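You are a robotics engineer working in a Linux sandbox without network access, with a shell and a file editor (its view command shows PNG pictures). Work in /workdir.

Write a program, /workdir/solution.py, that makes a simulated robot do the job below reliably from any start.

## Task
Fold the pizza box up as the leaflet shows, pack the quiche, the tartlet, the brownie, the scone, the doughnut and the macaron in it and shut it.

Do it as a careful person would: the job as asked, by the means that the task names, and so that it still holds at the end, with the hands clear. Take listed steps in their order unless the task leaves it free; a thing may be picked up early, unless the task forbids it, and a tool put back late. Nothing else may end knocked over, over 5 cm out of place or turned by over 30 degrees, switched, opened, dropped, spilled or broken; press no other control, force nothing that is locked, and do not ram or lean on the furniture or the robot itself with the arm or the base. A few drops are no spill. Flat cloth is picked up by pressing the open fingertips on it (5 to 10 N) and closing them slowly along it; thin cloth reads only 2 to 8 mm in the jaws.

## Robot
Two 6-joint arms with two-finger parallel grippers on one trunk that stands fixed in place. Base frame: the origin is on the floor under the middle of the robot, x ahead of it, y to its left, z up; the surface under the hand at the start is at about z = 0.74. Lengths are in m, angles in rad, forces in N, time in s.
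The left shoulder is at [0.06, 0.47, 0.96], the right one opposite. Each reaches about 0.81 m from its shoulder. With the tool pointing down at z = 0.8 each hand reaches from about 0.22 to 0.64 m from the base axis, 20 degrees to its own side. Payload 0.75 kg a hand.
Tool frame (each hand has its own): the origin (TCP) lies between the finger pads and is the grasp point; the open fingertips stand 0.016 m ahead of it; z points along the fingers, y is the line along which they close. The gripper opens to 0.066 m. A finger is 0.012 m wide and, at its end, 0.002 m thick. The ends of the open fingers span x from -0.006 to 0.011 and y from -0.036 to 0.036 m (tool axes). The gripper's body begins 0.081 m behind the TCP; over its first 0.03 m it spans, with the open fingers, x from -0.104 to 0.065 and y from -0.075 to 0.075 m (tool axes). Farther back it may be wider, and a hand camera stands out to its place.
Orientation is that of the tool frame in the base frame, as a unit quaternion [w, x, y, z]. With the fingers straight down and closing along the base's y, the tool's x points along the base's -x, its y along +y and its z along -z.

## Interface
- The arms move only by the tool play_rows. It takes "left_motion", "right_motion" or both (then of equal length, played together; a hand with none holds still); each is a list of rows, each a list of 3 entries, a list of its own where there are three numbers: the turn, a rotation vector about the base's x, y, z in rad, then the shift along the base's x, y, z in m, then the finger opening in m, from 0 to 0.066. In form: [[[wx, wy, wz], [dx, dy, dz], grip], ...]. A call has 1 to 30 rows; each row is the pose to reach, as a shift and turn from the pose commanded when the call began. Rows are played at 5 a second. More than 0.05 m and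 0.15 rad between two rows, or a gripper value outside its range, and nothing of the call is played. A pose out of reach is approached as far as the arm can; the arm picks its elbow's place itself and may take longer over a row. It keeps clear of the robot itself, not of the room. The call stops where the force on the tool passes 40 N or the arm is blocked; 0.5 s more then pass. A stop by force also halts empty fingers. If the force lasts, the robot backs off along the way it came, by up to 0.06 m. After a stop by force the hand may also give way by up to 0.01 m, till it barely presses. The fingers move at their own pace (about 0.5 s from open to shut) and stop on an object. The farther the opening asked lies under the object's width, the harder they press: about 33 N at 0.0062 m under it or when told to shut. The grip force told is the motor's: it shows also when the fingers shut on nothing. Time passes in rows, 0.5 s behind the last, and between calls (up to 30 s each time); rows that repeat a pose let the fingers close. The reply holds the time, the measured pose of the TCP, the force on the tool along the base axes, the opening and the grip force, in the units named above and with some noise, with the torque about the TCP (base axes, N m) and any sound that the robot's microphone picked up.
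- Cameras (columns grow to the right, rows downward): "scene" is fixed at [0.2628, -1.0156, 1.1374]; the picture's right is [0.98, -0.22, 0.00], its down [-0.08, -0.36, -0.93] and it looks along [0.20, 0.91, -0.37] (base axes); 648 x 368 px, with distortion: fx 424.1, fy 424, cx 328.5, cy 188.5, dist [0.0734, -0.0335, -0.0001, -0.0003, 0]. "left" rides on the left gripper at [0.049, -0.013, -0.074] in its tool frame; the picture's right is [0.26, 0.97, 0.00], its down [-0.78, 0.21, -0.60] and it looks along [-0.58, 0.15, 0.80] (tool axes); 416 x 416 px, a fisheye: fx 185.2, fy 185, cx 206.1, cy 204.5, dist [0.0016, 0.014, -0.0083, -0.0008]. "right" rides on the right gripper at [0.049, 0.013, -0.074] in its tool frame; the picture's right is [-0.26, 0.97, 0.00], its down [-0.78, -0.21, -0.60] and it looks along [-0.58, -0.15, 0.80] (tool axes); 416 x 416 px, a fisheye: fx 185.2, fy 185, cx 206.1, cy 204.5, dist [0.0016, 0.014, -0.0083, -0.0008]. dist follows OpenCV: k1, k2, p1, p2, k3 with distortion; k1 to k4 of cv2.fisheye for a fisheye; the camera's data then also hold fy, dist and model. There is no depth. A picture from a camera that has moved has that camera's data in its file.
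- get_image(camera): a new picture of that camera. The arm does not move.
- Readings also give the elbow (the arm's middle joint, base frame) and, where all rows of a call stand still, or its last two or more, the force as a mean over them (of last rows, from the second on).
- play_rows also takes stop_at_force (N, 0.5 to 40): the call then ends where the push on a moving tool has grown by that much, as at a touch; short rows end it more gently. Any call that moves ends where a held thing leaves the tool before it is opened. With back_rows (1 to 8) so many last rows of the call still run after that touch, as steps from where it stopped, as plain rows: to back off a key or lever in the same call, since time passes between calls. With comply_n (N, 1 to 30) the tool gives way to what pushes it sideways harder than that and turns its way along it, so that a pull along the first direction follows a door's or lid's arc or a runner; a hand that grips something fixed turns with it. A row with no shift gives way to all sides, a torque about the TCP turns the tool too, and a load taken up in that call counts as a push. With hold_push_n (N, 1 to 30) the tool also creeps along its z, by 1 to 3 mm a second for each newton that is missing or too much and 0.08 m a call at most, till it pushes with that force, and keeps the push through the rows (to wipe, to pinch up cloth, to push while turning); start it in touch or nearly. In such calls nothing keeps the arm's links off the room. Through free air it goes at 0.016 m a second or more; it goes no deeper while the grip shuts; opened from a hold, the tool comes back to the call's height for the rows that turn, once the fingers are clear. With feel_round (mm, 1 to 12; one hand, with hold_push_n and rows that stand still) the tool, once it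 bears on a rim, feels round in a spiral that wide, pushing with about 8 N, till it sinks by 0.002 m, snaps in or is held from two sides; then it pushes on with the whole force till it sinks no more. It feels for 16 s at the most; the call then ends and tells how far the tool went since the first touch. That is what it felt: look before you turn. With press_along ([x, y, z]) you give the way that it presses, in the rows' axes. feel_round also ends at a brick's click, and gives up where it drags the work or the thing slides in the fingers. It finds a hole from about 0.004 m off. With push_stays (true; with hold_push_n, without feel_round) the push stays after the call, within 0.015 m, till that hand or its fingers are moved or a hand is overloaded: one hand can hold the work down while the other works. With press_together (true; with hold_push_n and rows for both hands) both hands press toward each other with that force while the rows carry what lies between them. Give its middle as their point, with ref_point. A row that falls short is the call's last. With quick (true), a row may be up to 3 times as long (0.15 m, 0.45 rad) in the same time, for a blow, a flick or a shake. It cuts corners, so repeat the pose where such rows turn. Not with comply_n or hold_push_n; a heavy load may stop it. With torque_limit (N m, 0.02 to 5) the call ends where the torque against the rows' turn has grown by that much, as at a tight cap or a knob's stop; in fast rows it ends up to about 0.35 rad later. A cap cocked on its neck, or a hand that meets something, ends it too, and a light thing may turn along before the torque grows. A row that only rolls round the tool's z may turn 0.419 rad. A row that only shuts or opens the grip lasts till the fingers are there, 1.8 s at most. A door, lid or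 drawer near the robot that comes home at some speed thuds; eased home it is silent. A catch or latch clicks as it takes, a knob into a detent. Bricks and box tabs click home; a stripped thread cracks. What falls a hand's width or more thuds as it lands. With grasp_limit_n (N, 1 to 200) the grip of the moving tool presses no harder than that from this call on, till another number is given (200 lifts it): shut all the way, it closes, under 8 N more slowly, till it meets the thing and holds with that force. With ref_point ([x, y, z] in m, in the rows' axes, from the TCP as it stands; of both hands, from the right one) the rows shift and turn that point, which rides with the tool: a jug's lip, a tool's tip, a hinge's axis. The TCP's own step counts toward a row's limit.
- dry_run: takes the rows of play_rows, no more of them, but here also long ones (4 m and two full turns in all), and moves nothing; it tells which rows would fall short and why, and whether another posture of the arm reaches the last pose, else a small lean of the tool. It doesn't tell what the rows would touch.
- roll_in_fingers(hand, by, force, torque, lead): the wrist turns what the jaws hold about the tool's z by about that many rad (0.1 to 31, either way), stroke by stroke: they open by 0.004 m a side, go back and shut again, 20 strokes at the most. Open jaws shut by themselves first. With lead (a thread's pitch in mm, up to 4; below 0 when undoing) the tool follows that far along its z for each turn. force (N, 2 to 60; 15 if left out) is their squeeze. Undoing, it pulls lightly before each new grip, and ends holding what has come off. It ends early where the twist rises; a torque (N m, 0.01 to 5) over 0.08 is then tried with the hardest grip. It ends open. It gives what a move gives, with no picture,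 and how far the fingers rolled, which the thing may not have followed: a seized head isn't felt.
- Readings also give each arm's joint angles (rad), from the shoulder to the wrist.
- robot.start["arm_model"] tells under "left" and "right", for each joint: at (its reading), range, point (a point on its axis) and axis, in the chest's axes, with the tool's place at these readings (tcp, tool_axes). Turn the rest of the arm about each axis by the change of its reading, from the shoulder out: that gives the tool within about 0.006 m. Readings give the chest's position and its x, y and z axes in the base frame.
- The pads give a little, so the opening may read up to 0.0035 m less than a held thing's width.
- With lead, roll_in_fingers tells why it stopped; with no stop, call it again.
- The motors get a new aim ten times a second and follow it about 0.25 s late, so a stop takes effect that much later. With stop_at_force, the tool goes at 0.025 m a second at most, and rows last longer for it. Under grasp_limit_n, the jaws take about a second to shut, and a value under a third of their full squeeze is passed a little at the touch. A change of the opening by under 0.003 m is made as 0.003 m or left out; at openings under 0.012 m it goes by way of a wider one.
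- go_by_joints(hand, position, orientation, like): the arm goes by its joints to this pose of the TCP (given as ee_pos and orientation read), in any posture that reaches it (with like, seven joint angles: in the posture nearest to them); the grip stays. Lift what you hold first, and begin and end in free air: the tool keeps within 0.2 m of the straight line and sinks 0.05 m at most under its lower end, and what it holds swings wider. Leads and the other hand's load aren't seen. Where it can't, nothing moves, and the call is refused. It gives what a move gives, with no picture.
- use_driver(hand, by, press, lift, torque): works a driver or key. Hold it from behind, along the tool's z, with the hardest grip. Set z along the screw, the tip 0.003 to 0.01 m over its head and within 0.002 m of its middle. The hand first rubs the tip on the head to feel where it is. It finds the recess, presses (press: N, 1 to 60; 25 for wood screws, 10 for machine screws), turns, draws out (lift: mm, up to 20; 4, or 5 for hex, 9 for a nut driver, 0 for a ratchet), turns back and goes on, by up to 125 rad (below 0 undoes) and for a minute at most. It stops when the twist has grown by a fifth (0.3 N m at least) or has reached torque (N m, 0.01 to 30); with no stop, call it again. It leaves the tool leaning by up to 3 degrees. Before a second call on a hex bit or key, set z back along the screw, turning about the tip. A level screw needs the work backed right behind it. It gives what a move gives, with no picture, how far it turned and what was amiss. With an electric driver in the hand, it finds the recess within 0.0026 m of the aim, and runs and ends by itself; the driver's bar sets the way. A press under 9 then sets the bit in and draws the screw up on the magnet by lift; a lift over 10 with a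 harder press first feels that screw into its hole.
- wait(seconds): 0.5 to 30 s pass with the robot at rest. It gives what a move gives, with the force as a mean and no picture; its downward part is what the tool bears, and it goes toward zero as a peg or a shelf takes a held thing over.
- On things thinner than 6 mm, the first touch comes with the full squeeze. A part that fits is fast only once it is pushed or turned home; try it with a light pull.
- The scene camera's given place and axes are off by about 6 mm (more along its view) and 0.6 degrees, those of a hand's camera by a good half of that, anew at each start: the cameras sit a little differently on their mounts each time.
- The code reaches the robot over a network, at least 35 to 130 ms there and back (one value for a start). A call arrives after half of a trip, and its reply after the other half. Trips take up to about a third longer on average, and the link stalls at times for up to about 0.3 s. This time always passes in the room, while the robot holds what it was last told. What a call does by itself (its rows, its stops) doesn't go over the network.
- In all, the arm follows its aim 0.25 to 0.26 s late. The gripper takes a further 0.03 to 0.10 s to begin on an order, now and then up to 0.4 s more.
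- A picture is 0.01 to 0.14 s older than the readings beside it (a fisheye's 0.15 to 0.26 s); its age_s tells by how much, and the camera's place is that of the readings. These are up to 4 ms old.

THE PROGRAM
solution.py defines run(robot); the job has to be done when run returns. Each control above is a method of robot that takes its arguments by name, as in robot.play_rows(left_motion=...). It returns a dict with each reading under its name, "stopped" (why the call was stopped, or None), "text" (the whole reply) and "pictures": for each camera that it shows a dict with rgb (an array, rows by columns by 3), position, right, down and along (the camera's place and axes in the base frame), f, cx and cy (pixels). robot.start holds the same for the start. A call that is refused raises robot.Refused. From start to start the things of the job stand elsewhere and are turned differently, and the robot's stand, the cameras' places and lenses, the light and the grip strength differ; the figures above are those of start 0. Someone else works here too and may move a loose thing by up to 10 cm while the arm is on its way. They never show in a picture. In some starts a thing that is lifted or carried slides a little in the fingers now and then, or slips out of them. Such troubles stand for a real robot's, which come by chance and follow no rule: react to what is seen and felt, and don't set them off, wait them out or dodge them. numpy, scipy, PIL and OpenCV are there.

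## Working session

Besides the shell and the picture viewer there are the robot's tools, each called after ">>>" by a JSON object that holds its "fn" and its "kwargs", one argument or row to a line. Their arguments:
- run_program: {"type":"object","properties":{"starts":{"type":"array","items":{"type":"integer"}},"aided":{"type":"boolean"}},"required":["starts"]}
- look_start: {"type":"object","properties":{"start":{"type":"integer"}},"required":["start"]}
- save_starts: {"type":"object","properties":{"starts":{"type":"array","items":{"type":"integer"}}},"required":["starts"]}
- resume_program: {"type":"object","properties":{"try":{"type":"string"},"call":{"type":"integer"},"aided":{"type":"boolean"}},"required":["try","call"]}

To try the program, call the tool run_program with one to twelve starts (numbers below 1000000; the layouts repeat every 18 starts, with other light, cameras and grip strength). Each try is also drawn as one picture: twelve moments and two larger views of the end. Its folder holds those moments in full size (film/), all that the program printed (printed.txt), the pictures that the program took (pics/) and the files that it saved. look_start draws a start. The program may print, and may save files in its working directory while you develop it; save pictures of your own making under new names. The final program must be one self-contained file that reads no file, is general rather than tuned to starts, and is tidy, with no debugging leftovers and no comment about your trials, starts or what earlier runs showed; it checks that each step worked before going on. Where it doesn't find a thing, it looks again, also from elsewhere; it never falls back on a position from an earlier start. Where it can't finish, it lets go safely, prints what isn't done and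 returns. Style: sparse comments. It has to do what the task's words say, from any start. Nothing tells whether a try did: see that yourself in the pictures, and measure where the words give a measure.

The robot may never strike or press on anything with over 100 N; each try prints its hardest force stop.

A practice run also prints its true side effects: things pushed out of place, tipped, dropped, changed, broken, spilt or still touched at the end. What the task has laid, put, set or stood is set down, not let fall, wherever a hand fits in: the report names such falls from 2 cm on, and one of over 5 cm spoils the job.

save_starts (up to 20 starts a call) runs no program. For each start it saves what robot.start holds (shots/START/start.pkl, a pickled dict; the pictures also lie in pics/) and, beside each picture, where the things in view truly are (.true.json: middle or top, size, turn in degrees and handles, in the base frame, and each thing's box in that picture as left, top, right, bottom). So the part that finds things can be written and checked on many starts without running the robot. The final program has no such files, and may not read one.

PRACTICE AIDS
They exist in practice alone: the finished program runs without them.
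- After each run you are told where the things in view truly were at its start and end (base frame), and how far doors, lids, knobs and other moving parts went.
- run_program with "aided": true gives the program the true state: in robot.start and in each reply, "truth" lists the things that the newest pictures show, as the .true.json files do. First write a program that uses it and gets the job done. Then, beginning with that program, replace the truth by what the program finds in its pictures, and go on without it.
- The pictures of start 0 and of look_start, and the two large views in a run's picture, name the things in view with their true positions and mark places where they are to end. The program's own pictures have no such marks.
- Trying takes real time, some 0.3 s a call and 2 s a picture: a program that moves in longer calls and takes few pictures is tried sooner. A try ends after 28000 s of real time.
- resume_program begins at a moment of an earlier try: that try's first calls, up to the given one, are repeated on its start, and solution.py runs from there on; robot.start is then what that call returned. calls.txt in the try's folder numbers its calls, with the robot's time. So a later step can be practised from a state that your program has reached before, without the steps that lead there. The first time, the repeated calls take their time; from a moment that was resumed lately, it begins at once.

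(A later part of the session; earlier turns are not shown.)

```bash
cd /workdir && cat src/arm.py src/fold.py | grep -v '#dev$'
```

```text
STIFFNESS = vec(108, 312, 212, 67, 138, 31)
FRICTION = vec(4.5, 11.7, 6.5, 2.8, 3, 4) * 1e-3
SCATTER = vec(1.3, 1.3, 2.2, 3, 3.5, 3.5) * 1e-3
SLACK = vec(1.2, 1.2, 2, 3, 3, 3) * 1e-3
DECK = (0.175, 0.84)
FINGER = np.array([(.003, .003, .008, .006), (.002, .006, -.007, .010), (0, .009, -.025, .015), (0, .012, -.048, .022)])
PALM = np.array([(.05, 0, -.08, .025), (-.083, 0, -.115, .03), (-.045, 0, -.125, .025), (0, 0, -.13, .036), (0, 0, -.17, .04),
                 (0, 0, -.21, .04), (.005, .02, -.095, .026), (.005, -.02, -.095, .026)])
BULK = np.vstack([PALM[:2], [(.005, s * .055, -.092, .022) for s in (-1, 1)]])
OTHER = dict(zip(HANDS, HANDS[::-1]))


class Trouble(Exception):
    """A step went wrong and may be tried again."""


def sag(hand, q):
    T, on, axes = chain(hand, q)
    return (np.cross(T[:3, 3] - 0.1 * T[:3, 2] - on, EZ) * axes).sum(1) * vec(0, .044, .04, .09, .06, 0)


def held(R, point, local=TIP):
    """The tool pose with these axes that has the tool's point `local` at `point`."""
    return frame(R, point - R @ local)


def raised(T, height):
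    return frame(T[:3, :3], T[:3, 3] + height * EZ)


def line(A, B, step=0.03, turn=0.1):
    n = int(max(np.linalg.norm(B[:3, 3] - A[:3, 3]) / step, np.linalg.norm(logr(B[:3, :3] @ A[:3, :3].T)) / turn)) + 1
    return [blend(A, B, k / n) for k in range(1, n + 1)]


def through(poses, step=0.03, turn=0.1):
    return [T for A, B in zip(poses, poses[1:]) for T in line(A, B, step, turn)]


def backed(T, distance):
    return T @ frame(p=(0, 0, -distance))


def wrench(T, force, at=TIP):
    return np.r_[force, np.cross(T[:3, :3] @ at, force)]


def deck_gap(spheres):
    return (np.hypot((spheres[:, 0] - DECK[0]).clip(0), (spheres[:, 2] - DECK[1]).clip(0)) - spheres[:, 3]).min()


def strain(hand, poses):
    """How awkward the worst stretch of this path is; over 1 it can't be played."""
    worst, q = 0, None
    for T in poses[:1] + through(poses, 0.06, 0.25):
        last, q = q, ik(hand, T, q)
        worst = max(worst, (stretch(hand, T) - 0.53) / 0.06, (0.4 - np.minimum(q - Q_LOW, Q_HIGH - q).min()) / 0.3,
                    (0.45 - q[4]) / 0.4, 0 if last is None else (np.abs(q - last).max() - 0.3) / 0.5,
                    (0.016 - deck_gap(np.c_[apply(T, BULK[:, :3]), BULK[:, 3]])) / 0.013)
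    return worst


def balls(hand, T, width):
    """Spheres that stand for the hand and forearm, from the fingertips back."""
    fingers = [(x, s * (width / 2 + y), z, r) for x, y, z, r in FINGER for s in (-1, 1)]
    tool = np.vstack([fingers, [(.005, s * max(.04, width / 2 + .021), -.092, .022) for s in (-1, 1)], PALM])
    on = chain(hand, ik(hand, T))[1]
    return np.vstack([np.c_[apply(T, tool[:, :3]), tool[:, 3]], np.c_[np.linspace(on[3], on[2], 6)[1:], np.full(5, .04)]])


def gap(a, b):
    return (np.linalg.norm(a[:, None, :3] - b[:, :3], axis=2) - a[:, None, 3] - b[:, 3]).min()


def slab_gap(spheres, T, shape):
    """The least distance from spheres to a flat convex outline in the frame T."""
    p = apply(inv(T), spheres[:, :3])
    return (np.hypot(beyond(p, shape).clip(0), p[:, 2]) - spheres[:, 3]).min()


def whole_arm(hand, T, width):
    on = chain(hand, ik(hand, T))[1]
    return np.vstack([balls(hand, T, width), np.c_[np.linspace(on[2], on[0] - 0.1 * EZ, 9), np.full(9, .05)]])


class Arm:
    """Turns true tool poses into commands, allowing for sag, friction, play and the force to be put on."""

    def __init__(self, hand, world, reply):
        self.hand, self.world = hand, world
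        self.way, self.grip, self.extra = np.zeros(6), OPEN, np.zeros(6)
        self.lag = np.c_[np.zeros(6), FRICTION]
        self.doubt = np.array([np.diag([0.004**2, (0.25 * f)**2]) for f in FRICTION])
        self.take(reply)
        self.relax()
        self.resync()

    def take(self, reply):
        self.read = tool_frame(reply, self.hand)
        self.q = joints(reply, self.hand)
        if stretch(self.hand, self.read) < 0.59 and abs(self.q[4]) > 0.3:
            self.q = ik(self.hand, self.read, self.q)
        self.width = reply[self.hand + '_grip_width']
        self.squeeze = reply[self.hand + '_finger_force']
        self.force = np.array(reply.get(self.hand + '_mean force', reply[self.hand + '_wrist_force']))

    def relax(self):
        self.command = fk(self.hand, self.q + 0.9 * sag(self.hand, self.q))

    def resync(self):
        self.goal, self.wanted, self.load, self.extra = self.pose, self.q.copy(), np.zeros(6), np.zeros(6)
        self.doubt[:, 0, 0] += 0.006**2

    @property
    def pose(self):
        return self.world.tool(self.hand, self.q, self.way, self.read)

    def plan(self, poses, loads):
        """For each pose: the command, and what the joints should then read."""
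        rows, way = [], self.way
        wanted = self.wanted if self.load.any() or self.extra.any() else self.q
        active = np.full(6, self.extra.any())
        for T, load in zip(poses, loads):
            q = ik(self.hand, T, wanted)
            step = q - self.world.error(self.hand, q, way) - wanted
            moves = (step * way > 0) & (active | (np.abs(step) > SLACK / 2)) | (np.abs(step) > SLACK * np.where(active, 0.5, 1.5))
            way, active = np.where(moves, np.sign(step), way), active | moves
            wanted = np.where(moves, q - self.world.error(self.hand, q, way), wanted)
            push = jacobian(self.hand, q).T @ load / STIFFNESS
            # Friction gives no help to a joint that yields to a heavy load.
            rubbing = np.where(active, way * (way * push > -2 * FRICTION), np.clip(2 * push / FRICTION, -0.7, 0.7))
            aimed = wanted + sag(self.hand, wanted) + self.lag[:, 0] + self.lag[:, 1] * rubbing + push + self.extra
            rows.append((fk(self.hand, aimed), way, wanted, T, load))
        return rows

    def learn(self, before):
        """After a move through free air: how far each joint rests behind its command."""
        behind = ik(self.hand, self.command, self.q) - self.q - sag(self.hand, self.q)
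        self.doubt[:, 0, 0] += min(0.005 * np.linalg.norm(self.q - before), 0.004)**2
        for j in np.flatnonzero(np.abs(self.q - before) > 0.004):
            h = vec(1, self.way[j])
            spread = h @ self.doubt[j] @ h + SCATTER[j]**2
            gain = self.doubt[j] @ h / spread
            self.lag[j] += gain * np.clip(behind[j] - h @ self.lag[j], -3 * spread**0.5, 3 * spread**0.5)
            self.doubt[j] -= np.outer(gain, h @ self.doubt[j])


class Body:
    def __init__(self, robot):
        self.robot, self.world = robot, World()
        self.arm = {h: Arm(h, self.world, robot.start) for h in HANDS}
        self.sounds, self.fixtures = [], []

    def take(self, reply):
        for arm in self.arm.values():
            arm.take(reply)
        self.sounds += [str(v) for k, v in reply.items() if 'sound' in k or 'hear' in k]

    def play(self, hand, poses, grips=None, loads=None, free=False, firm=0.0, carrying=False, **options):
        """Move a hand through true poses, with an opening and a push for each or for all."""
        arm, other, n = self.arm[hand], self.arm[OTHER[hand]], len(poses)
        grips = np.broadcast_to(arm.grip if grips is None else grips, n).clip(0, OPEN)
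        arm.extra = np.clip(arm.extra + firm * (arm.wanted - arm.q), -0.08, 0.08) if firm else np.zeros(6)
        todo = list(zip(arm.plan(poses, np.broadcast_to(0.0 if loads is None else loads, (n, 6))), grips))
        while todo:
            rows, kept, before = [], other.command, arm.q
            for row, grip in todo:
                rows += [((C, *row[1:]), grip) for C in line(rows[-1][0][0] if rows else arm.command, row[0], 0.048, 0.145)]
            part, todo = rows[:30], rows[30:]
            (_, arm.way, arm.wanted, arm.goal, arm.load), arm.grip = part[-1]
            stop = self.send(hand, [(row[0], grip) for row, grip in part], **options)
            gave = re.search(r'row (\d+).*left the tool', stop)
            if gave and not carrying:
                todo = rows[np.clip(int(gave[1]) - 1, 1, len(part)):]
                if other.load.any() or other.extra.any():
                    self.send(other.hand, [(C, other.grip) for C in line(other.command, kept, 0.048, 0.145)])
            elif stop:
                for arm in self.arm.values():
                    arm.resync()
                raise Trouble(stop)
        if free:
            arm.learn(before)

    def send(self, hand, rows, **options):
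        """Play commanded poses and openings; tells why they were cut short. A stop relaxes both arms."""
        A = self.arm[hand].command
        motion = [[logr(C[:3, :3] @ A[:3, :3].T).tolist(), (C[:3, 3] - A[:3, 3]).tolist(), float(grip)] for C, grip in rows]
        reply = self.robot.play_rows(**{hand + '_motion': motion}, **options)
        self.take(reply)
        self.arm[hand].command = rows[-1][0]
        if reply['stopped']:
            for arm in self.arm.values():
                arm.relax()
        return reply['stopped'] or ''.join(str(v) for k, v in reply.items() if 'out of reach' in k)

    def move(self, hand, T, grip=None, step=0.03, exact=None, **options):
        """A straight move through free air; with `exact`, the fingertips end within about that of their place."""
        arm = self.arm[hand]
        poses = line(arm.goal, T, step)
        if exact and len(poses) > 1:
            poses.insert(-1, blend(poses[-2], T, 0.75))
        self.play(hand, poses, grip, free=True, **options)
        for _ in range(2 if exact else 0):
            if self.miss(hand) > exact:
                self.play(hand, [T], free=True)

    def miss(self, hand):
        arm = self.arm[hand]
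        tips = [TIP + s * arm.width / 2 * EY for s in (-1, 1)]
        return np.linalg.norm(apply(arm.pose, tips) - apply(arm.goal, tips), axis=1).max()

    def room(self, hand, poses, width=OPEN, skip=(), tips=0, frames=None):
        """The least gap to anything, leaving out the panels `skip` and the first `tips` spheres of each finger."""
        spheres = np.vstack([balls(hand, T, w)[2 * tips:] for T, w in zip(poses, np.broadcast_to(width, len(poses)))])
        other, frames = self.arm[OTHER[hand]], frames or self.world.frames()
        gaps = [slab_gap(spheres, frames[n], PANELS[n][3]) for n in NAMES if n not in skip]
        gaps += [(spheres[:, 2] - spheres[:, 3]).min() - TABLE, deck_gap(spheres)]
        gaps += [gap(spheres, balls(other.hand, other.pose, other.width)) - 0.01]
        return min(gaps + [slab_gap(spheres, T, shape) for T, shape in self.fixtures])

    def cost(self, hand, poses, width=OPEN, margin=0.012, tips=3, **options):
        awkward = strain(hand, poses)
        if awkward > 3:
            return 10 + awkward
        return awkward + 3 * max(0, awkward - 0.9) + max(0, margin - self.room(hand, poses, width, tips=tips, **options)) * 100

    def travel(self, hand, T, grip=None, **options):
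        """To T by the safest of a few ways: out of the present place, across by the joints, and in."""
        arm = self.arm[hand]
        width = max(arm.width, grip or 0)

        def ways(X):
            return [[X]] + [[X, raised(X, h)] for h in (0.03, 0.07, 0.12, 0.2)] + \
                   [[X, backed(X, d), raised(backed(X, d), h)] for d in (0.04, 0.09) for h in (0, 0.06, 0.14)]

        def rated(X, w):
            least = min(0.015, self.room(hand, [X], w, tips=1) - 0.002)
            return [(max(0, strain(hand, P) - max(0.9, strain(hand, [X]))) * 10 + len(through(P)) * 0.01 +
                     max(0, least - self.room(hand, [X] + through(P, 0.015), w, tips=1)) * 300, P) for P in ways(X)]

        def across(A, B):
            return [fk(hand, q) for q in np.linspace(ik(hand, A, arm.q), ik(hand, B), 14)]

        pairs = sorted(((a + b, out, back) for a, out in rated(arm.goal, arm.width) for b, back in rated(T, width)), key=lambda k: k[0])
        best = (np.inf,)
        for base, out, back in pairs:
            if base < best[0]:
                total = base + max(0, 0.03 - self.room(hand, across(out[-1], back[-1]), width)) * 60
                best = min(best, (total, out, back), key=lambda k: k[0])
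        _, out, back = best
        if len(out) > 1:
            self.play(hand, through(out), free=True)
        try:
            self.jump(hand, back[-1])
        except self.robot.Refused:
            self.play(hand, across(out[-1], back[-1]), free=True)
        if len(back) > 2:
            self.move(hand, back[1], grip)
        self.move(hand, T, grip, **options)

    def jump(self, hand, T):
        """Go by the joints, which also makes the commanded pose known again."""
        arm = self.arm[hand]
        q = ik(hand, T) - self.world.error(hand, ik(hand, T), 0)
        q = q + sag(hand, q)
        C, before = fk(hand, q), arm.q
        x, y, z, w = Rot.from_matrix(C[:3, :3]).as_quat()
        self.take(self.robot.go_by_joints(hand=hand, position=C[:3, 3].tolist(), orientation=[w, x, y, z],
                                          like=np.insert(q, 2, 0).tolist()))
        arm.way = np.where(np.abs(arm.q - before) > 0.01, np.sign(arm.q - before), arm.way)
        arm.command, arm.goal, arm.wanted, arm.load, arm.extra = C, arm.pose, arm.q, np.zeros(6), np.zeros(6)
        arm.learn(before)

    def picture(self, camera):
        return self.view(self.robot.get_image(camera=camera)['pictures'][camera], camera)

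    def view(self, cam, camera):
        spheres = np.vstack([whole_arm(h, a.pose, a.width) for h, a in self.arm.items() if h != camera])
        if camera == 'scene':
            return View(cam, camera).mask(camera_frame(cam), spheres)
        arm, mount = self.arm[camera], self.world.mount(camera)
        return View(cam, camera, arm.q, arm.way, arm.read).mask(arm.pose @ mount, spheres, mount, arm.width)


FLAT = 0.36
LENGTH = {'side': 0.0496, 'wing': 0.0418, 'flap': 0.0416}
SPOTS = {'side': (0, -0.03, 0.03, -0.06, 0.06), 'wing': (-0.01, -0.04, 0.02), 'flap': (0, -0.03, 0.03)}


def along(a):
    return vec(np.cos(a), np.sin(a))


def outward(a):
    return vec(np.sin(a), -np.cos(a))


def finger(F, c, pitch, x, z, roll, w):
    """The tool across the crease F, with the low corner of its inner fingertip at (x, z); c tells which way round it is."""
    R = ry(-roll) @ rx(pitch) @ aim(-EZ, c * EY)
    return F @ held(R, vec(x, 0, z), TIP - np.clip(c * pitch * 10, -1, 1) * CORNER - c * w / 2 * EY)


class Fold:
    """One fingertip holds the card down inside a crease while the other bends the panel beyond it."""

    def __init__(self, job, name, hand, c, pitch, s):
        self.job, self.name, self.hand, self.c, self.pitch, self.s = job, name, hand, c, pitch, s
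        self.arm, self.length, self.floor = job.arm[hand], LENGTH[name.strip('+-')], 0.0
        self.update()

    def update(self):
        world = self.job.world
        self.F, self.rest = world.crease(self.name, self.s), world.angles[self.name]
        self.flat = self.rest < FLAT
        self.start = max(0, self.rest - 0.07) if self.flat else self.rest

    def at(self, a, z, roll, w):
        return finger(self.F, self.c, self.pitch, -a, z + self.floor, roll, w)

    def tip(self, w):
        return TIP - self.c * w / 2 * EY

    def bear(self, a, states, force, grips=None, drag=0.0, **options):
        """Play (roll, opening) states with the inner fingertip pressing; then take its height as the card's."""
        arm, poses = self.arm, [self.at(a, CARD / 2, *k) for k in states]
        widths = [w for _, w in states]
        loads = [wrench(T, -f * EZ - drag * self.F[:3, 0], self.tip(w)) for T, f, w in zip(poses, np.broadcast_to(force, len(poses)), widths)]
        self.job.play(self.hand, poses, widths if grips is None else grips, loads, **options)
        higher = apply(arm.pose, self.tip(arm.width))[2] - apply(poses[-1], self.tip(widths[-1]))[2]
        self.floor, arm.wanted = np.clip(self.floor + higher, -0.005, 0.005), arm.q

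    def inside(self):
        """How far the inner fingertip is from the crease."""
        return -apply(inv(self.F) @ self.arm.pose, self.tip(self.arm.width))[0]

    def plan(self, want, a=None):
        """The inner fingertip's distance from the crease, the angle that can be reached, and (roll, opening) by angle."""
        length, start = self.length, self.start
        a = a or min(0.0605 - length * np.cos(start), length + 0.004)
        most = min(0.87, np.arcsin(min(1, 0.026 / a)))

        def edge(t):
            return vec(a, -CARD / 2) + length * along(t) + 0.0015 * outward(t)

        def state(t):
            roll = min(max(np.interp(t, angles, stuck), 0.65 * (t - start - 0.6)), most)
            w = edge(t) @ along(roll) if t - roll < np.pi / 2 else (0.0015 + a * np.sin(t)) / np.sin(t - roll)
            return roll, min(OPEN, w)

        # While the edge sticks to the outer pad, the hand has to roll along with it.
        up, angles = edge(start)[1] + 0.0025 * self.flat, np.linspace(start, np.pi, 80)
        edges = vec(a, -CARD / 2) + (length * along(angles.clip(0, 2)) + 0.0015 * outward(angles.clip(0, 2))).T
        stuck = np.maximum.accumulate(np.arctan2(edges[:, 1], edges[:, 0]) - np.arcsin((up / np.linalg.norm(edges, axis=1)).clip(-1, 1)))
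        locked = angles[(stuck > most) & (angles - most < 1.05)]
        return a, min(want, *locked, most + np.arccos(max(-1, (0.003 - a * np.cos(most)) / length))), state

    def path(self, want):
        a, end, state = self.plan(want)
        return [self.at(a, 0.06, 0, OPEN)] + [self.at(a, 0, *state(t)) for t in np.linspace(self.start, end, 6)]

    def catch(self, a, w, press):
        """Find the roll at which the outer fingertip skims the table, and shut on the card's edge."""
        job, arm, roll, wide = self.job, self.arm, -0.045, min(OPEN, w + 0.005)
        for _ in range(3):
            job.move(self.hand, self.at(a, 0.009, roll, wide), wide, exact=0.0015)
            self.bear(a, [(roll, wide)] * 3, [1, 4, 6])
            self.bear(a, [(roll, x) for x in (wide, wide, w + 0.002, w, w)], press, [wide] + [0] * 4, grasp_limit_n=6)
            if arm.squeeze > 3 and arm.width > self.length - 0.003:
                return roll
            roll += 0.015 if self.inside() < a - 0.0025 else -0.015
            self.bear(a, [(roll, x) for x in np.linspace(arm.width + 0.003, wide, 3)], [6, 3, 0])
            job.move(self.hand, self.at(a, 0.03, roll, wide))
            job.look(self.hand)
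            self.update()
        raise Trouble('the edge slips from the finger')

    def bend(self, want, hold, effort):
        """One stroke; `effort` adds newtons to the press and the squeeze that lift a flat panel by its edge."""
        job, hand, arm, press = self.job, self.hand, self.arm, 27
        job.travel(hand, self.at(self.plan(want)[0], 0.035 + 0.03 * np.sin(self.rest), 0, OPEN), OPEN)
        job.look(hand)
        self.update()
        a, end, state = self.plan(want)
        last, w, below = self.start, state(self.start)[1], 0
        if self.flat:
            below = self.catch(a, w, press + effort) - state(last)[0]
            a, end, state = self.plan(self.start + 1, np.clip(self.inside(), 0.002, a))
        else:
            job.move(hand, self.at(a, 0.008, 0, OPEN), exact=0.0015)
            self.bear(a, [(0, OPEN)] * 3, [1, 4, 6])
            self.bear(a, [(0, x) for x in (OPEN, w + 0.002, w)], press, [OPEN, w, w - 0.005], grasp_limit_n=6)
        # A side that is nipped flat bends its ears outward.
        holding, narrowest = True, max(0.0125, state(want)[1] - 0.002) if 'side' in self.name else 0.0
        while holding and last < end - 0.05:
            if self.flat and last == self.start:
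                angles, squeeze = last + vec(0.03, 0.06, 0.07, 0.07), 6
            elif self.flat:
                # The more the hand rolls, the more its own press shuts the jaws.
                angles = np.r_[last, np.linspace(last, last + 0.31, 22 if last < 0.2 else 9)]
                squeeze = np.interp(last - self.start, [0.07, 0.38, 0.69], [15 + effort, 9 + effort, 5])
            else:
                angles = np.linspace(last, min(end, last + 0.55), 7)[1:]
                squeeze = np.interp(last - state(last)[0], [0.8, 1.2], [5, 20])
            states, last = [(r + below, x) for r, x in map(state, angles)], angles[-1]
            nip = 0.002 if angles[0] - states[0][0] > 0.95 else 0.016 if self.flat else 0.008
            self.expect(last)
            grips = [max(narrowest, min(x - nip, max(arm.grip, arm.width - 0.002))) for _, x in states]
            self.bear(a, states, press + effort * (last < 0.8), grips, 10 * (self.flat and last < 1.2), grasp_limit_n=float(squeeze))
            holding = arm.squeeze > 3 or arm.width > states[-1][1] - 0.012
        if not holding:
            self.expect(angles[0])
        elif hold and last > 2.2:
            self.bear(a, states[-1:] * 4, press, max(narrowest, states[-1][1] - 0.008))
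            job.take(job.robot.wait(seconds=hold))
        self.release(max(0, state(last)[0]), last > 1.6)
        job.glance(hand)

    def expect(self, bent):
        """Where the panel should spring back to."""
        self.job.expect(self.name, max(self.rest, 0.55 * (bent - 0.26)), 0.3 if bent > 0.6 else 0.1)

    def release(self, roll, unroll):
        """Ease off before the jaws open, so that the inner fingertip doesn't dig into the card."""
        a, w, end = self.inside(), self.arm.width, 0 if unroll else roll
        self.floor = max(self.floor, -0.002)
        self.job.play(self.hand, [self.at(a, z, roll, w) for z in (0.001, 0.003, 0.006)])
        states = np.linspace((0.006, roll, min(OPEN, self.arm.width + 0.003)), (0.006, end, OPEN), 8)
        if self.flat:
            # So near the crease a fingertip can stick; standing it up while low levers it out.
            states, end = [*states[1::2], *[(0.003, r, OPEN) for r in np.linspace(roll, -0.07, 9).clip(0)]], 0
        away = [self.at(a + 0.006 * end, 0.025, end, OPEN), self.at(a, 0.065, 0, OPEN), self.at(a + 0.05, 0.09, 0, OPEN)]
        away = [self.at(a, 0.009, end, OPEN), away[0]] + through(away)
        self.job.play(self.hand, [self.at(a, *k) for k in states] + away, [k[2] for k in states] + [OPEN] * len(away), free=True)


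def on_inner(front, top, inner, r):
    """A point on the outer face of the inner wall, seen along the front crease."""
    return 0.05 * along(front) + 0.007 * along(front + top) + r * along(front + top + inner) + 0.0015 * outward(front + top + inner)


def on_lid(back, lid, r, off=0.0):
    """A point on the outer face of the lid, or `off` it, seen along the back crease."""
    return 0.05 * along(back) + r * along(back + lid) + (0.0015 + off) * outward(back + lid)


def on_flap(back, lid, flap, r, off=0.0015):
    return on_lid(back, lid, 0.1935, -0.0015) + r * along(back + lid + flap) + off * outward(back + lid + flap)


def jaws(outer, tilt, push=(0, 0), w=OPEN):
    """Both fingertips and their pushes, from the outer one, seen along the front crease."""
    return np.array([outer, outer + w * vec(-np.cos(tilt), np.sin(tilt)), push, (0, 0)])


def straddle(F, c, pitch, state):
    """The tool's pose, opening and load for such a state."""
    outer, inner, *pushes = state
    w = np.linalg.norm(inner - outer)
    T = finger(F, c, pitch, *inner, -np.arctan2(inner[1] - outer[1], outer[0] - inner[0]), w)
    return T, w, sum(wrench(T, F[:3, :3] @ vec(f[0], 0, f[1]), TIP + side * c * w / 2 * EY) for f, side in zip(pushes, (1, -1)))


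def raising(front0, top, inner):
    """The outer fingertip goes under the inner wall's edge, stands the front wall up and creases its top."""
    def scoop(front):
        lean = np.interp(front, [0.5, 1.2], [0.42, 0.62])
        curl = np.clip(front / 0.28, 0, 1) * np.minimum(0.15 + 0.4 * vec(top, inner), 0.25)
        shape = front, top + curl[0], inner + curl[1]
        edge, a = on_inner(*shape, 0.0473), sum(shape)
        d = min((edge[1] - 0.002) / np.cos(lean), np.interp(front, [0.1, 0.5], [0.025, 0.019]))
        tip = edge - d * (vec(np.sin(lean), np.cos(lean)) if a < np.pi / 2 - lean else along(a))
        push = outward(a) * np.interp(front, [0, 0.26, 1.2], [0, 2, 2.5]) + along(a) * np.interp(front, [0.15, 0.3], [2, 0])
        return jaws(tip, lean, -push)

    def crease(t):
        i = inner + 0.2
        return jaws(on_inner(1.56, t, i, np.interp(t, [0.3, 1.0], [0.027, 0.022])), 0.7, -7 * outward(1.56 + t + i))

    x, z = np.maximum(on_inner(front0, top, inner, 0.0473) - (0, 0.02), (-1, 0.002))
    states = [jaws(vec(x + out, z + up), 0.42) for out, up in ((0.012, 0.05), (0.012, 0), (-0.011, 0))]
    states += [scoop(f) for f in (0.12, 0.2, 0.3, 0.5, 0.75, 1.0, 1.2) if f > front0]
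    return states + [crease(t) for t in np.linspace(top + 0.15, max(1.45, top + 0.5), 6)]


def rolling(front0, top0, inner0):
    """One fingertip backs the front wall while the other rolls the inner wall over and down."""
    def state(front, top, inner, bend=1.0, back=0.0):
        a, r = front + top + inner, np.interp(top + inner, [1.2, 1.6], [0.025, 0.031])
        tip = on_inner(front, top, inner, r) + back * outward(a)
        low = np.interp(top + inner, [1.3, 2.2, 3.14], [0.036, 0.03, 0.023])
        d = tip - low * along(front) - 0.0015 * outward(front)
        tilt = np.arctan2(d[1], -d[0])
        push = -outward(a) * bend * 0.12 / r
        backing = -outward(front) * max(0, 0.12 - tip[0] * push[1] + tip[1] * push[0]) / low * (tilt < 0.8)
        return np.array([tip + min(OPEN, np.linalg.norm(d)) * along(-min(tilt, 0.8)), tip, backing, push])

    if front0 > 1.4:
        return [jaws(vec(0.011, z), 0.05, w=0.03) for z in (0.08, 0.024)]
    states = [state(front0, top0, inner0, 0, 0.015)]
    states.insert(0, states[0] + [(0, 0.05), (0, 0.05), (0, 0), (0, 0)])
    states += [state(front0 + k * (1.47 - front0), top0 + 0.15 * k, inner0 + 0.08 * k, 0.5 * k) for k in np.linspace(0, 1, 5)]
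    first = min(top0 + inner0 + 0.23, 1.85)
    for both in np.linspace(first + 0.17, 2.55, max(2, round((2.55 - first) / 0.17))):
        top = np.interp(both, [first, 1.9, 3.14], [min(top0 + 0.15, 1.4), 1.4, 1.55])
        states.append(state(np.interp(both, [2, 2.9], [1.47, 1.55]), top, both - top))
    return states


def tucking(lid, flap, r=0.028, push=1.0):
    """One fingertip on the lid and the other on its flap, seen along the back crease."""
    back = np.pi / 2
    return np.array([on_lid(back, lid, 0.166), on_flap(back, lid, flap, r), -outward(back + lid) * 2 * push,
                     -outward(back + lid + flap) * 0.16 / r * push])


def pressing(lid, force=2.0):
    """One fingertip on the lid and the other clear of the front wall."""
    tip = on_lid(np.pi / 2, lid, 0.166)
    return np.array([tip, tip - (0.058, 0.014), (0, -force), (0, 0)])


def ear_pose(world, name, c, pitch, roll, angle, up=0.0, returning=False):
    """The pose and opening with one fingertip behind the side wall and the other on its ear."""
    sx, sy = (1 if name[-1] == '+' else -1), (1 if name[0] == 'f' else -1)
    R = ry(sx * roll) @ rx(pitch) @ aim(-EZ, c * EY)
    side = 1.58 if returning else np.interp(angle, [1.3, 2.0], [world.angles['side' + name[-1]], 1.55])
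    u = 0.046 * np.sin(angle) - 0.008 * np.clip(1.8 - angle, 0, 1)
    v = 0.046 * np.cos(angle) + 0.009 - np.interp(angle, [1.6, 2.8], [0, 0.004])
    w = np.clip(u + (0.002 if returning else np.interp(angle, [1.4, 2.0], [0.02, 0.002])), 0.002, OPEN)
    point = vec(sx * (0.0965 + 0.042 * np.cos(side) - u), sy * (0.098 + v), 0.042 * np.sin(side) + u * np.cos(side) + up)
    return world.box @ held(R, point, TIP - 0.016 * EZ - sx * np.sign(R[0, 1]) * w / 2 * EY), w
```

```bash
cd /workdir && cat src/base.py src/model.py src/food.py | grep -v '#dev$'
```

```text
import re
from contextlib import suppress
from functools import partial
from itertools import dropwhile, product

import numpy as np
import cv2
from scipy.spatial.transform import Rotation as Rot

HANDS = ('left', 'right')
SIGN = {'left': -1.0, 'right': 1.0}
SHOULDER = {'left': np.array([0.06, 0.47, 0.96]), 'right': np.array([0.06, -0.47, 0.96])}
UPPER, BEND, FORE, HAND = 0.3059, np.arctan2(0.06, 0.3), 0.3, 0.1997
Q_LOW = np.array([-3.05, -1.81, 0.04, -3.05, -1.83, -3.05])
Q_HIGH = np.array([3.05, 1.22, 3.10, 3.05, 2.19, 3.05])
EX, EY, EZ = np.eye(3)


def vec(*a):
    return np.array(a, float)


def unit(v):
    v = np.asarray(v, float)
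    return v / np.linalg.norm(v)


def rotv(w):
    return Rot.from_rotvec(w).as_matrix()


def logr(R):
    return Rot.from_matrix(R).as_rotvec()


def rx(a):
    c, s = np.cos(a), np.sin(a)
    return np.array([[1, 0, 0], [0, c, -s], [0, s, c]])


def ry(a):
    c, s = np.cos(a), np.sin(a)
    return np.array([[c, 0, s], [0, 1, 0], [-s, 0, c]])


def rz(a):
    c, s = np.cos(a), np.sin(a)
    return np.array([[c, -s, 0], [s, c, 0], [0, 0, 1]])


def frame(R=np.eye(3), p=(0, 0, 0)):
    T = np.eye(4)
    T[:3, :3], T[:3, 3] = R, p
    return T


def inv(T):
    return frame(T[:3, :3].T, -T[:3, :3].T @ T[:3, 3])


def apply(T, P):
    return np.asarray(P, float) @ T[:3, :3].T + T[:3, 3]


def wrap(a):
    return (a + np.pi) % (2 * np.pi) - np.pi


def blend(A, B, t):
    return frame(rotv(t * logr(B[:3, :3] @ A[:3, :3].T)) @ A[:3, :3], A[:3, 3] + t * (B[:3, 3] - A[:3, 3]))


def chain(hand, q):
    """Tool pose, and a point on and the direction of each joint's axis."""
    s = SIGN[hand]
    R0 = rz(s * q[0])
    p0 = SHOULDER[hand]
    p2 = p0 + R0 @ ry(q[1] + BEND) @ EZ * UPPER
    R2 = R0 @ ry(q[1] + q[2] - np.pi / 2)
    p4 = p2 + R2[:, 0] * FORE
    R3 = R2 @ rx(s * q[3])
    R4 = R3 @ ry(q[4])
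    T = frame(R4 @ rx(s * q[5]) @ ry(np.pi / 2), p4 + R4[:, 0] * HAND)
    axes = np.array([s * EZ, R0[:, 1], R0[:, 1], s * R2[:, 0], R3[:, 1], s * R4[:, 0]])
    return T, np.array([p0, p0, p2, p4, p4, p4]), axes


def fk(hand, q):
    return chain(hand, q)[0]


def jacobian(hand, q, point=None):
    T, P, A = chain(hand, q)
    return np.vstack([np.cross(A, (T[:3, 3] if point is None else point) - P).T, A.T])


def stretch(hand, T):
    return np.linalg.norm(T[:3, 3] - HAND * T[:3, 2] - SHOULDER[hand])


def ik(hand, T, near=None):
    s = SIGN[hand]
    w = T[:3, 3] - HAND * T[:3, 2] - SHOULDER[hand]
    d = np.clip(np.linalg.norm(w), 0.05, UPPER + FORE - 1e-4)
    yaw = np.arctan2(w[1], w[0])
    lean = np.arctan2(np.hypot(w[0], w[1]), w[2])
    q1 = lean - np.arccos((UPPER**2 + d * d - FORE**2) / (2 * UPPER * d)) - BEND
    q2 = np.pi - np.arccos((UPPER**2 + FORE**2 - d * d) / (2 * UPPER * FORE)) + BEND
    M = (rz(yaw) @ ry(q1 + q2 - np.pi / 2)).T @ T[:3, :3] @ ry(-np.pi / 2)
    a, b, c = np.arctan2(M[1, 0], -M[2, 0]), np.arccos(np.clip(M[0, 0], -1, 1)), np.arctan2(M[0, 1], M[0, 2])
    if near is not None and abs(s * a - near[3]) > abs(s * wrap(a + np.pi) - near[3]):
        a, b, c = wrap(a + np.pi), -b, wrap(c + np.pi)
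    q = np.array([s * yaw, q1, q2, s * a, b, s * c])
    if near is not None:
        q[5] = near[5] + wrap(q[5] - near[5])
    return q


def rays(cam, uv):
    """Unit rays of pixels, in the camera's axes."""
    x = (np.asarray(uv, float).reshape(-1, 2) - [cam['cx'], cam['cy']]) / [cam['f'], cam['fy']]
    k = cam['dist']
    if cam['model'] == 'fisheye':
        td = np.linalg.norm(x, axis=1)
        t = td.copy()
        for _ in range(8):
            t = td / (1 + k[0] * t**2 + k[1] * t**4 + k[2] * t**6 + k[3] * t**8)
        return np.c_[x * (np.sin(t) / np.maximum(td, 1e-9))[:, None], np.cos(t)]
    p = cv2.undistortPoints(x[:, None], np.eye(3), np.array(k, float))[:, 0]
    d = np.c_[p, np.ones(len(p))]
    return d / np.linalg.norm(d, axis=1)[:, None]


def pixels(cam, q):
    """Pixels of points given in the camera's axes."""
    k = cam['dist']
    if cam['model'] == 'fisheye':
        r = np.hypot(q[:, 0], q[:, 1])
        t = np.minimum(np.arctan2(r, q[:, 2]), 1.45)
        td = t * (1 + k[0] * t**2 + k[1] * t**4 + k[2] * t**6 + k[3] * t**8)
        x = q[:, :2] * (td / np.maximum(r, 1e-12))[:, None]
    else:
        x = q[:, :2] / np.maximum(q[:, 2:], 1e-3)
        r2 = np.minimum((x**2).sum(1), 1.5)
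        a, b = x[:, 0], x[:, 1]
        s = 1 + k[0] * r2 + k[1] * r2**2 + k[4] * r2**3
        x = np.c_[a * s + 2 * k[2] * a * b + k[3] * (r2 + 2 * a * a), b * s + k[2] * (r2 + 2 * b * b) + 2 * k[3] * a * b]
    return x * [cam['f'], cam['fy']] + [cam['cx'], cam['cy']]


def camera_frame(cam):
    M = np.array([cam['right'], cam['down'], cam['along']], float).T
    return frame(Rot.from_matrix(M).as_matrix(), cam['position'])


def tool_frame(reply, hand):
    w, x, y, z = reply[hand + '_orientation']
    return frame(Rot.from_quat([x, y, z, w]).as_matrix(), reply[hand + '_ee_pos'])


def joints(reply, hand):
    return np.delete(np.array(reply[hand + '_joint angles'], float), 2)


def aim(along, camera_side):
    """Tool axes from the way the fingers point and the side that the camera is on."""
    z = unit(along)
    x = unit(camera_side - z * np.dot(camera_side, z))
    return np.array([x, np.cross(z, x), z]).T


# The box's own frame: x toward its left side, y toward its front, z up from the middle of the card.
TABLE, CARD = 0.74, 0.003


def make_panels():
    def mirrored(points):
        return points + [(-x, y) for x, y in points[::-1]]

    panels = {'base': (None, (0, 0), (1, 0), mirrored([(.0965, -.1015), (.0965, .1015)]))}
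    for name, parent, at, way, half in [
            ('front', 'base', .1015, 1, [(.098, .1015), (.098, .1515)]),
            ('top', 'front', .1515, 1, [(.094, .1515), (.094, .1585)]),
            ('inner', 'top', .1585, 1, [(.0935, .1585), (.091, .2058)]),
            ('back', 'base', -.1015, -1, [(.097, -.1515), (.097, -.1015)]),
            ('lid', 'back', -.1515, -1, [(.092, -.345), (.092, -.1515)]),
            ('flap', 'lid', -.345, -1, [(.075, -.3866), (.0874, -.345)])]:
        panels[name] = (parent, (0, at), (0, way), mirrored(half))
    for s, tag in ((1, '+'), (-1, '-')):
        for name, parent, at, way, shape in [
                ('side', 'base', (.0965, 0), (1, 0), [(.0965, -.098), (.1461, -.098), (.1461, .098), (.0965, .098)]),
                ('front ear', 'side' + tag, (.12, .098), (0, 1),
                 [(.0998, .098), (.1461, .098), (.1461, .1325), (.1349, .1575), (.0998, .1575)]),
                ('back ear', 'side' + tag, (.12, -.098), (0, -1),
                 [(.0995, -.1551), (.1344, -.1551), (.1443, -.1351), (.1443, -.098), (.0995, -.098)]),
                ('wing', 'lid', (.092, -.25), (1, 0),
                 [(.092, -.3384), (.1338, -.3217), (.1338, -.2024), (.1162, -.172), (.1, -.1587), (.092, -.155)])]:
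            panels[name + tag] = (parent, (s * at[0], at[1]), (s * way[0], way[1]), [(s * x, y) for x, y in shape[::s]])
    return panels


PANELS = make_panels()
NAMES = list(PANELS)
HINGES = NAMES[1:]
SIDES = ('side-', 'side+')
EARS = ('back ear-', 'back ear+', 'front ear+', 'front ear-')
WALL = ('front', 'top', 'inner')
LID = ('back', 'lid', 'flap')
CUT, HOLE, FOLD = range(3)


def lineage(name):
    return [] if name == 'base' else lineage(PANELS[name][0]) + [name]


def make_marks():
    """Points along every edge and crease: panel, kind, hinge, place, outward direction."""
    marks = []

    def add(name, kind, hinge, a, b):
        a, b = vec(*a, 0), vec(*b, 0)
        n = max(1, int(np.linalg.norm(b - a) / 0.005))
        for t in (np.arange(n) + 0.5) / n:
            marks.append((NAMES.index(name), kind, hinge, a + t * (b - a), np.cross(unit(b - a), EZ)))

    for name, (_, _, _, shape) in PANELS.items():
        near = [n for n in HINGES if n == name or PANELS[n][0] == name]
        for a, b in zip(shape, shape[1:] + shape[:1]):
            on = [n for n in near if all(abs(np.dot(np.subtract(p, PANELS[n][1]), PANELS[n][2])) < 1e-4 for p in (a, b))]
            if on:
                add(name, FOLD, NAMES.index(on[0]), a, b)
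            elif name == 'inner' and a[1] == b[1]:
                for x0, x1, y in ((.091, .073, .2058), (.068, .038, .2087), (.033, -.033, .2058),
                                  (-.038, -.068, .2087), (-.073, -.091, .2058)):
                    add(name, CUT, 0, (x0, y), (x1, y))
            else:
                add(name, CUT, 0, a, b)
    for x0, x1 in ((.035, .0715), (-.0715, -.035)):
        slot = [(x0, .092), (x0, .0973), (x1, .0973), (x1, .092)]
        for a, b in zip(slot, slot[1:] + slot[:1]):
            add('base', HOLE, 0, a, b)
    return [np.array(column) for column in zip(*marks)]


MARK_PANEL, MARK_KIND, MARK_HINGE, MARK_AT, MARK_OUT = make_marks()
MOVED_BY = np.array([[h in lineage(n) for h in HINGES] for n in NAMES])


def panel_frames(box, angles):
    """For each panel, the transform from its place in the flat blank to its place in the room."""
    frames = {'base': box}
    for name in HINGES:
        parent, at, way, _ = PANELS[name]
        R = rotv(np.cross(vec(*way, 0), EZ) * angles[name])
        frames[name] = frames[parent] @ frame(R, vec(*at, 0) - R @ vec(*at, 0))
    return frames


def first_hit(frames, eye, directions, skip=None):
    """Distance along each ray to the nearest panel."""
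    best = np.full(len(directions), np.inf)
    for k, name in enumerate(NAMES):
        R = frames[name][:3, :3]
        o, d = (eye - frames[name][:3, 3]) @ R, directions @ R
        t = -o[2] / np.where(np.abs(d[:, 2]) < 1e-9, 1e-9, d[:, 2])
        inside = (t > 0) & (beyond(o[:2] + d[:, :2] * t[:, None], PANELS[name][3]) < 0)
        if skip is not None:
            inside &= skip != k
        best[inside] = np.minimum(best, t)[inside]
    return best


def beyond(points, shape):
    """How far points lie outside a convex outline."""
    shape = np.array(shape)
    out = (np.roll(shape, -1, 0) - shape) @ [[0, -1], [1, 0]]
    out = out / np.linalg.norm(out, axis=1)[:, None]
    return (points[:, :2] @ out.T - (shape * out).sum(1)).max(1)


BOARD = np.array([(.08, -.125), (.08, .125), (-.08, .125), (-.08, -.125)])
BOARD_TOP = TABLE + 0.01
# Colours as (log red/green, log green/blue).
COLOURS = {'grey': (0, 0), 'wood': (.19, .28), 'yellow': (.25, .76), 'orange': (.45, .62), 'dark': (.39, .18),
           'pink': (.42, -.17), 'green': (-.22, .55)}
# Radius, height, the colours of the middle and those of the rim.
PASTRIES = {'quiche': (.025, .019, 'yellow', 'yellow orange'), 'tartlet': (.025, .019, 'dark pink', 'yellow orange'),
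            'brownie': (.023, .021, 'dark', 'dark'), 'scone': (.023, .026, 'orange', 'orange yellow'),
            'doughnut': (.026, .022, 'pink dark', 'pink'), 'macaron': (.022, .022, 'green', 'green')}


def find_board(world, views):
    """The board's pose, from the wood that is not the box."""
    clues = []
    for view in views:
        C, box = world.camera(view), np.zeros(GROUND.shape[:2], np.uint8)
        for shape in world.shadows(C[:3, 3], BOARD_TOP, world.get('box')[2]):
            cv2.fillConvexPoly(box, np.round((shape - GROUND[0, 0]) / CELL).astype(np.int32), 1)
        free = cv2.dilate(box, np.ones((5, 5))) == 0
        clues.append((brownness(view, C, BOARD_TOP) * free, lambda turn: [BOARD @ rz(turn)[:2, :2].T]))
    x, y, turn = match(clues, np.arange(0, np.pi, 0.04), (0.5, 0.25), 0.28)
    return frame(rz(turn), (x, y, BOARD_TOP))


def find_pastry(view, C, name, near, span, taken=()):
    """How sure, where and how turned a pastry is seen that stands within `span` of `near`, away from the places `taken`."""
    radius, height, middle, rim = PASTRIES[name]
    cell = 0.0015
    steps = np.arange(-span - 0.04, span + 0.04, cell)
    grid = np.stack(np.meshgrid(steps, steps), -1) + near[:2]
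    rgb, seen = lay(view, C, view.rgb, grid, near[2] + 0.88 * height)
    hue = -np.diff(np.log(rgb + 6), axis=2)
    nearest = np.argmin([np.linalg.norm((hue - c) * (1.4, 1), axis=2) for c in COLOURS.values()], 0)
    for point in taken:
        nearest[np.linalg.norm(grid - point[:2], axis=2) < 0.027] = 0
    x, y = np.meshgrid(*[np.arange(-27, 28) * cell] * 2)
    foot = (C[:2, 3] - near[:2]) * height / max(0.03, C[2, 3] - near[2])

    def share(names, kernel):
        where = np.isin(nearest, [list(COLOURS).index(n) for n in names.split()]) & seen
        met, shown = [cv2.filter2D(k.astype(np.float32), -1, kernel / kernel.sum(), borderType=cv2.BORDER_CONSTANT) for k in (where, seen)]
        return met.clip(0) / shown.clip(0.7)

    def size(turn, down=0.0):
        a, b = np.tensordot(rz(-turn)[:2, :2], [x - down * foot[0], y - down * foot[1]], 1)
        return np.maximum(np.abs(a) / 0.023, np.abs(b) / 0.02) if name == 'brownie' else np.hypot(a, b) / radius

    def around(turn, low, high):
        return (np.min([size(turn, k) for k in (0, 0.3, 0.6, 0.9)], 0) > low) & (size(turn) < high)

    r, whole = np.hypot(x, y) / radius, middle + ' ' + rim
    score = np.sqrt((1.5 * share(middle, r < 0.55)).clip(0, 1) * share(rim, (r > 0.6) & (r < 0.95)))
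    score -= 0.7 * share(whole, around(0, 1.25, 1.6))
    k = np.unravel_index(score.argmax(), score.shape)
    best = (-np.inf,)
    for turn in np.arange(0, np.pi, 0.06) if name == 'brownie' else [0.0]:
        fits = cv2.GaussianBlur(share(whole, size(turn) < 1) - 0.5 * share(whole, around(turn, 1, 1.3)), (0, 0), 1.2)
        fits[np.linalg.norm(grid - grid[k], axis=2) > 0.012] = -1
        best = max(best, (fits.max(), *grid.reshape(-1, 2)[fits.argmax()], turn))
    return score[k], vec(*best[1:3], near[2]), best[3]
```

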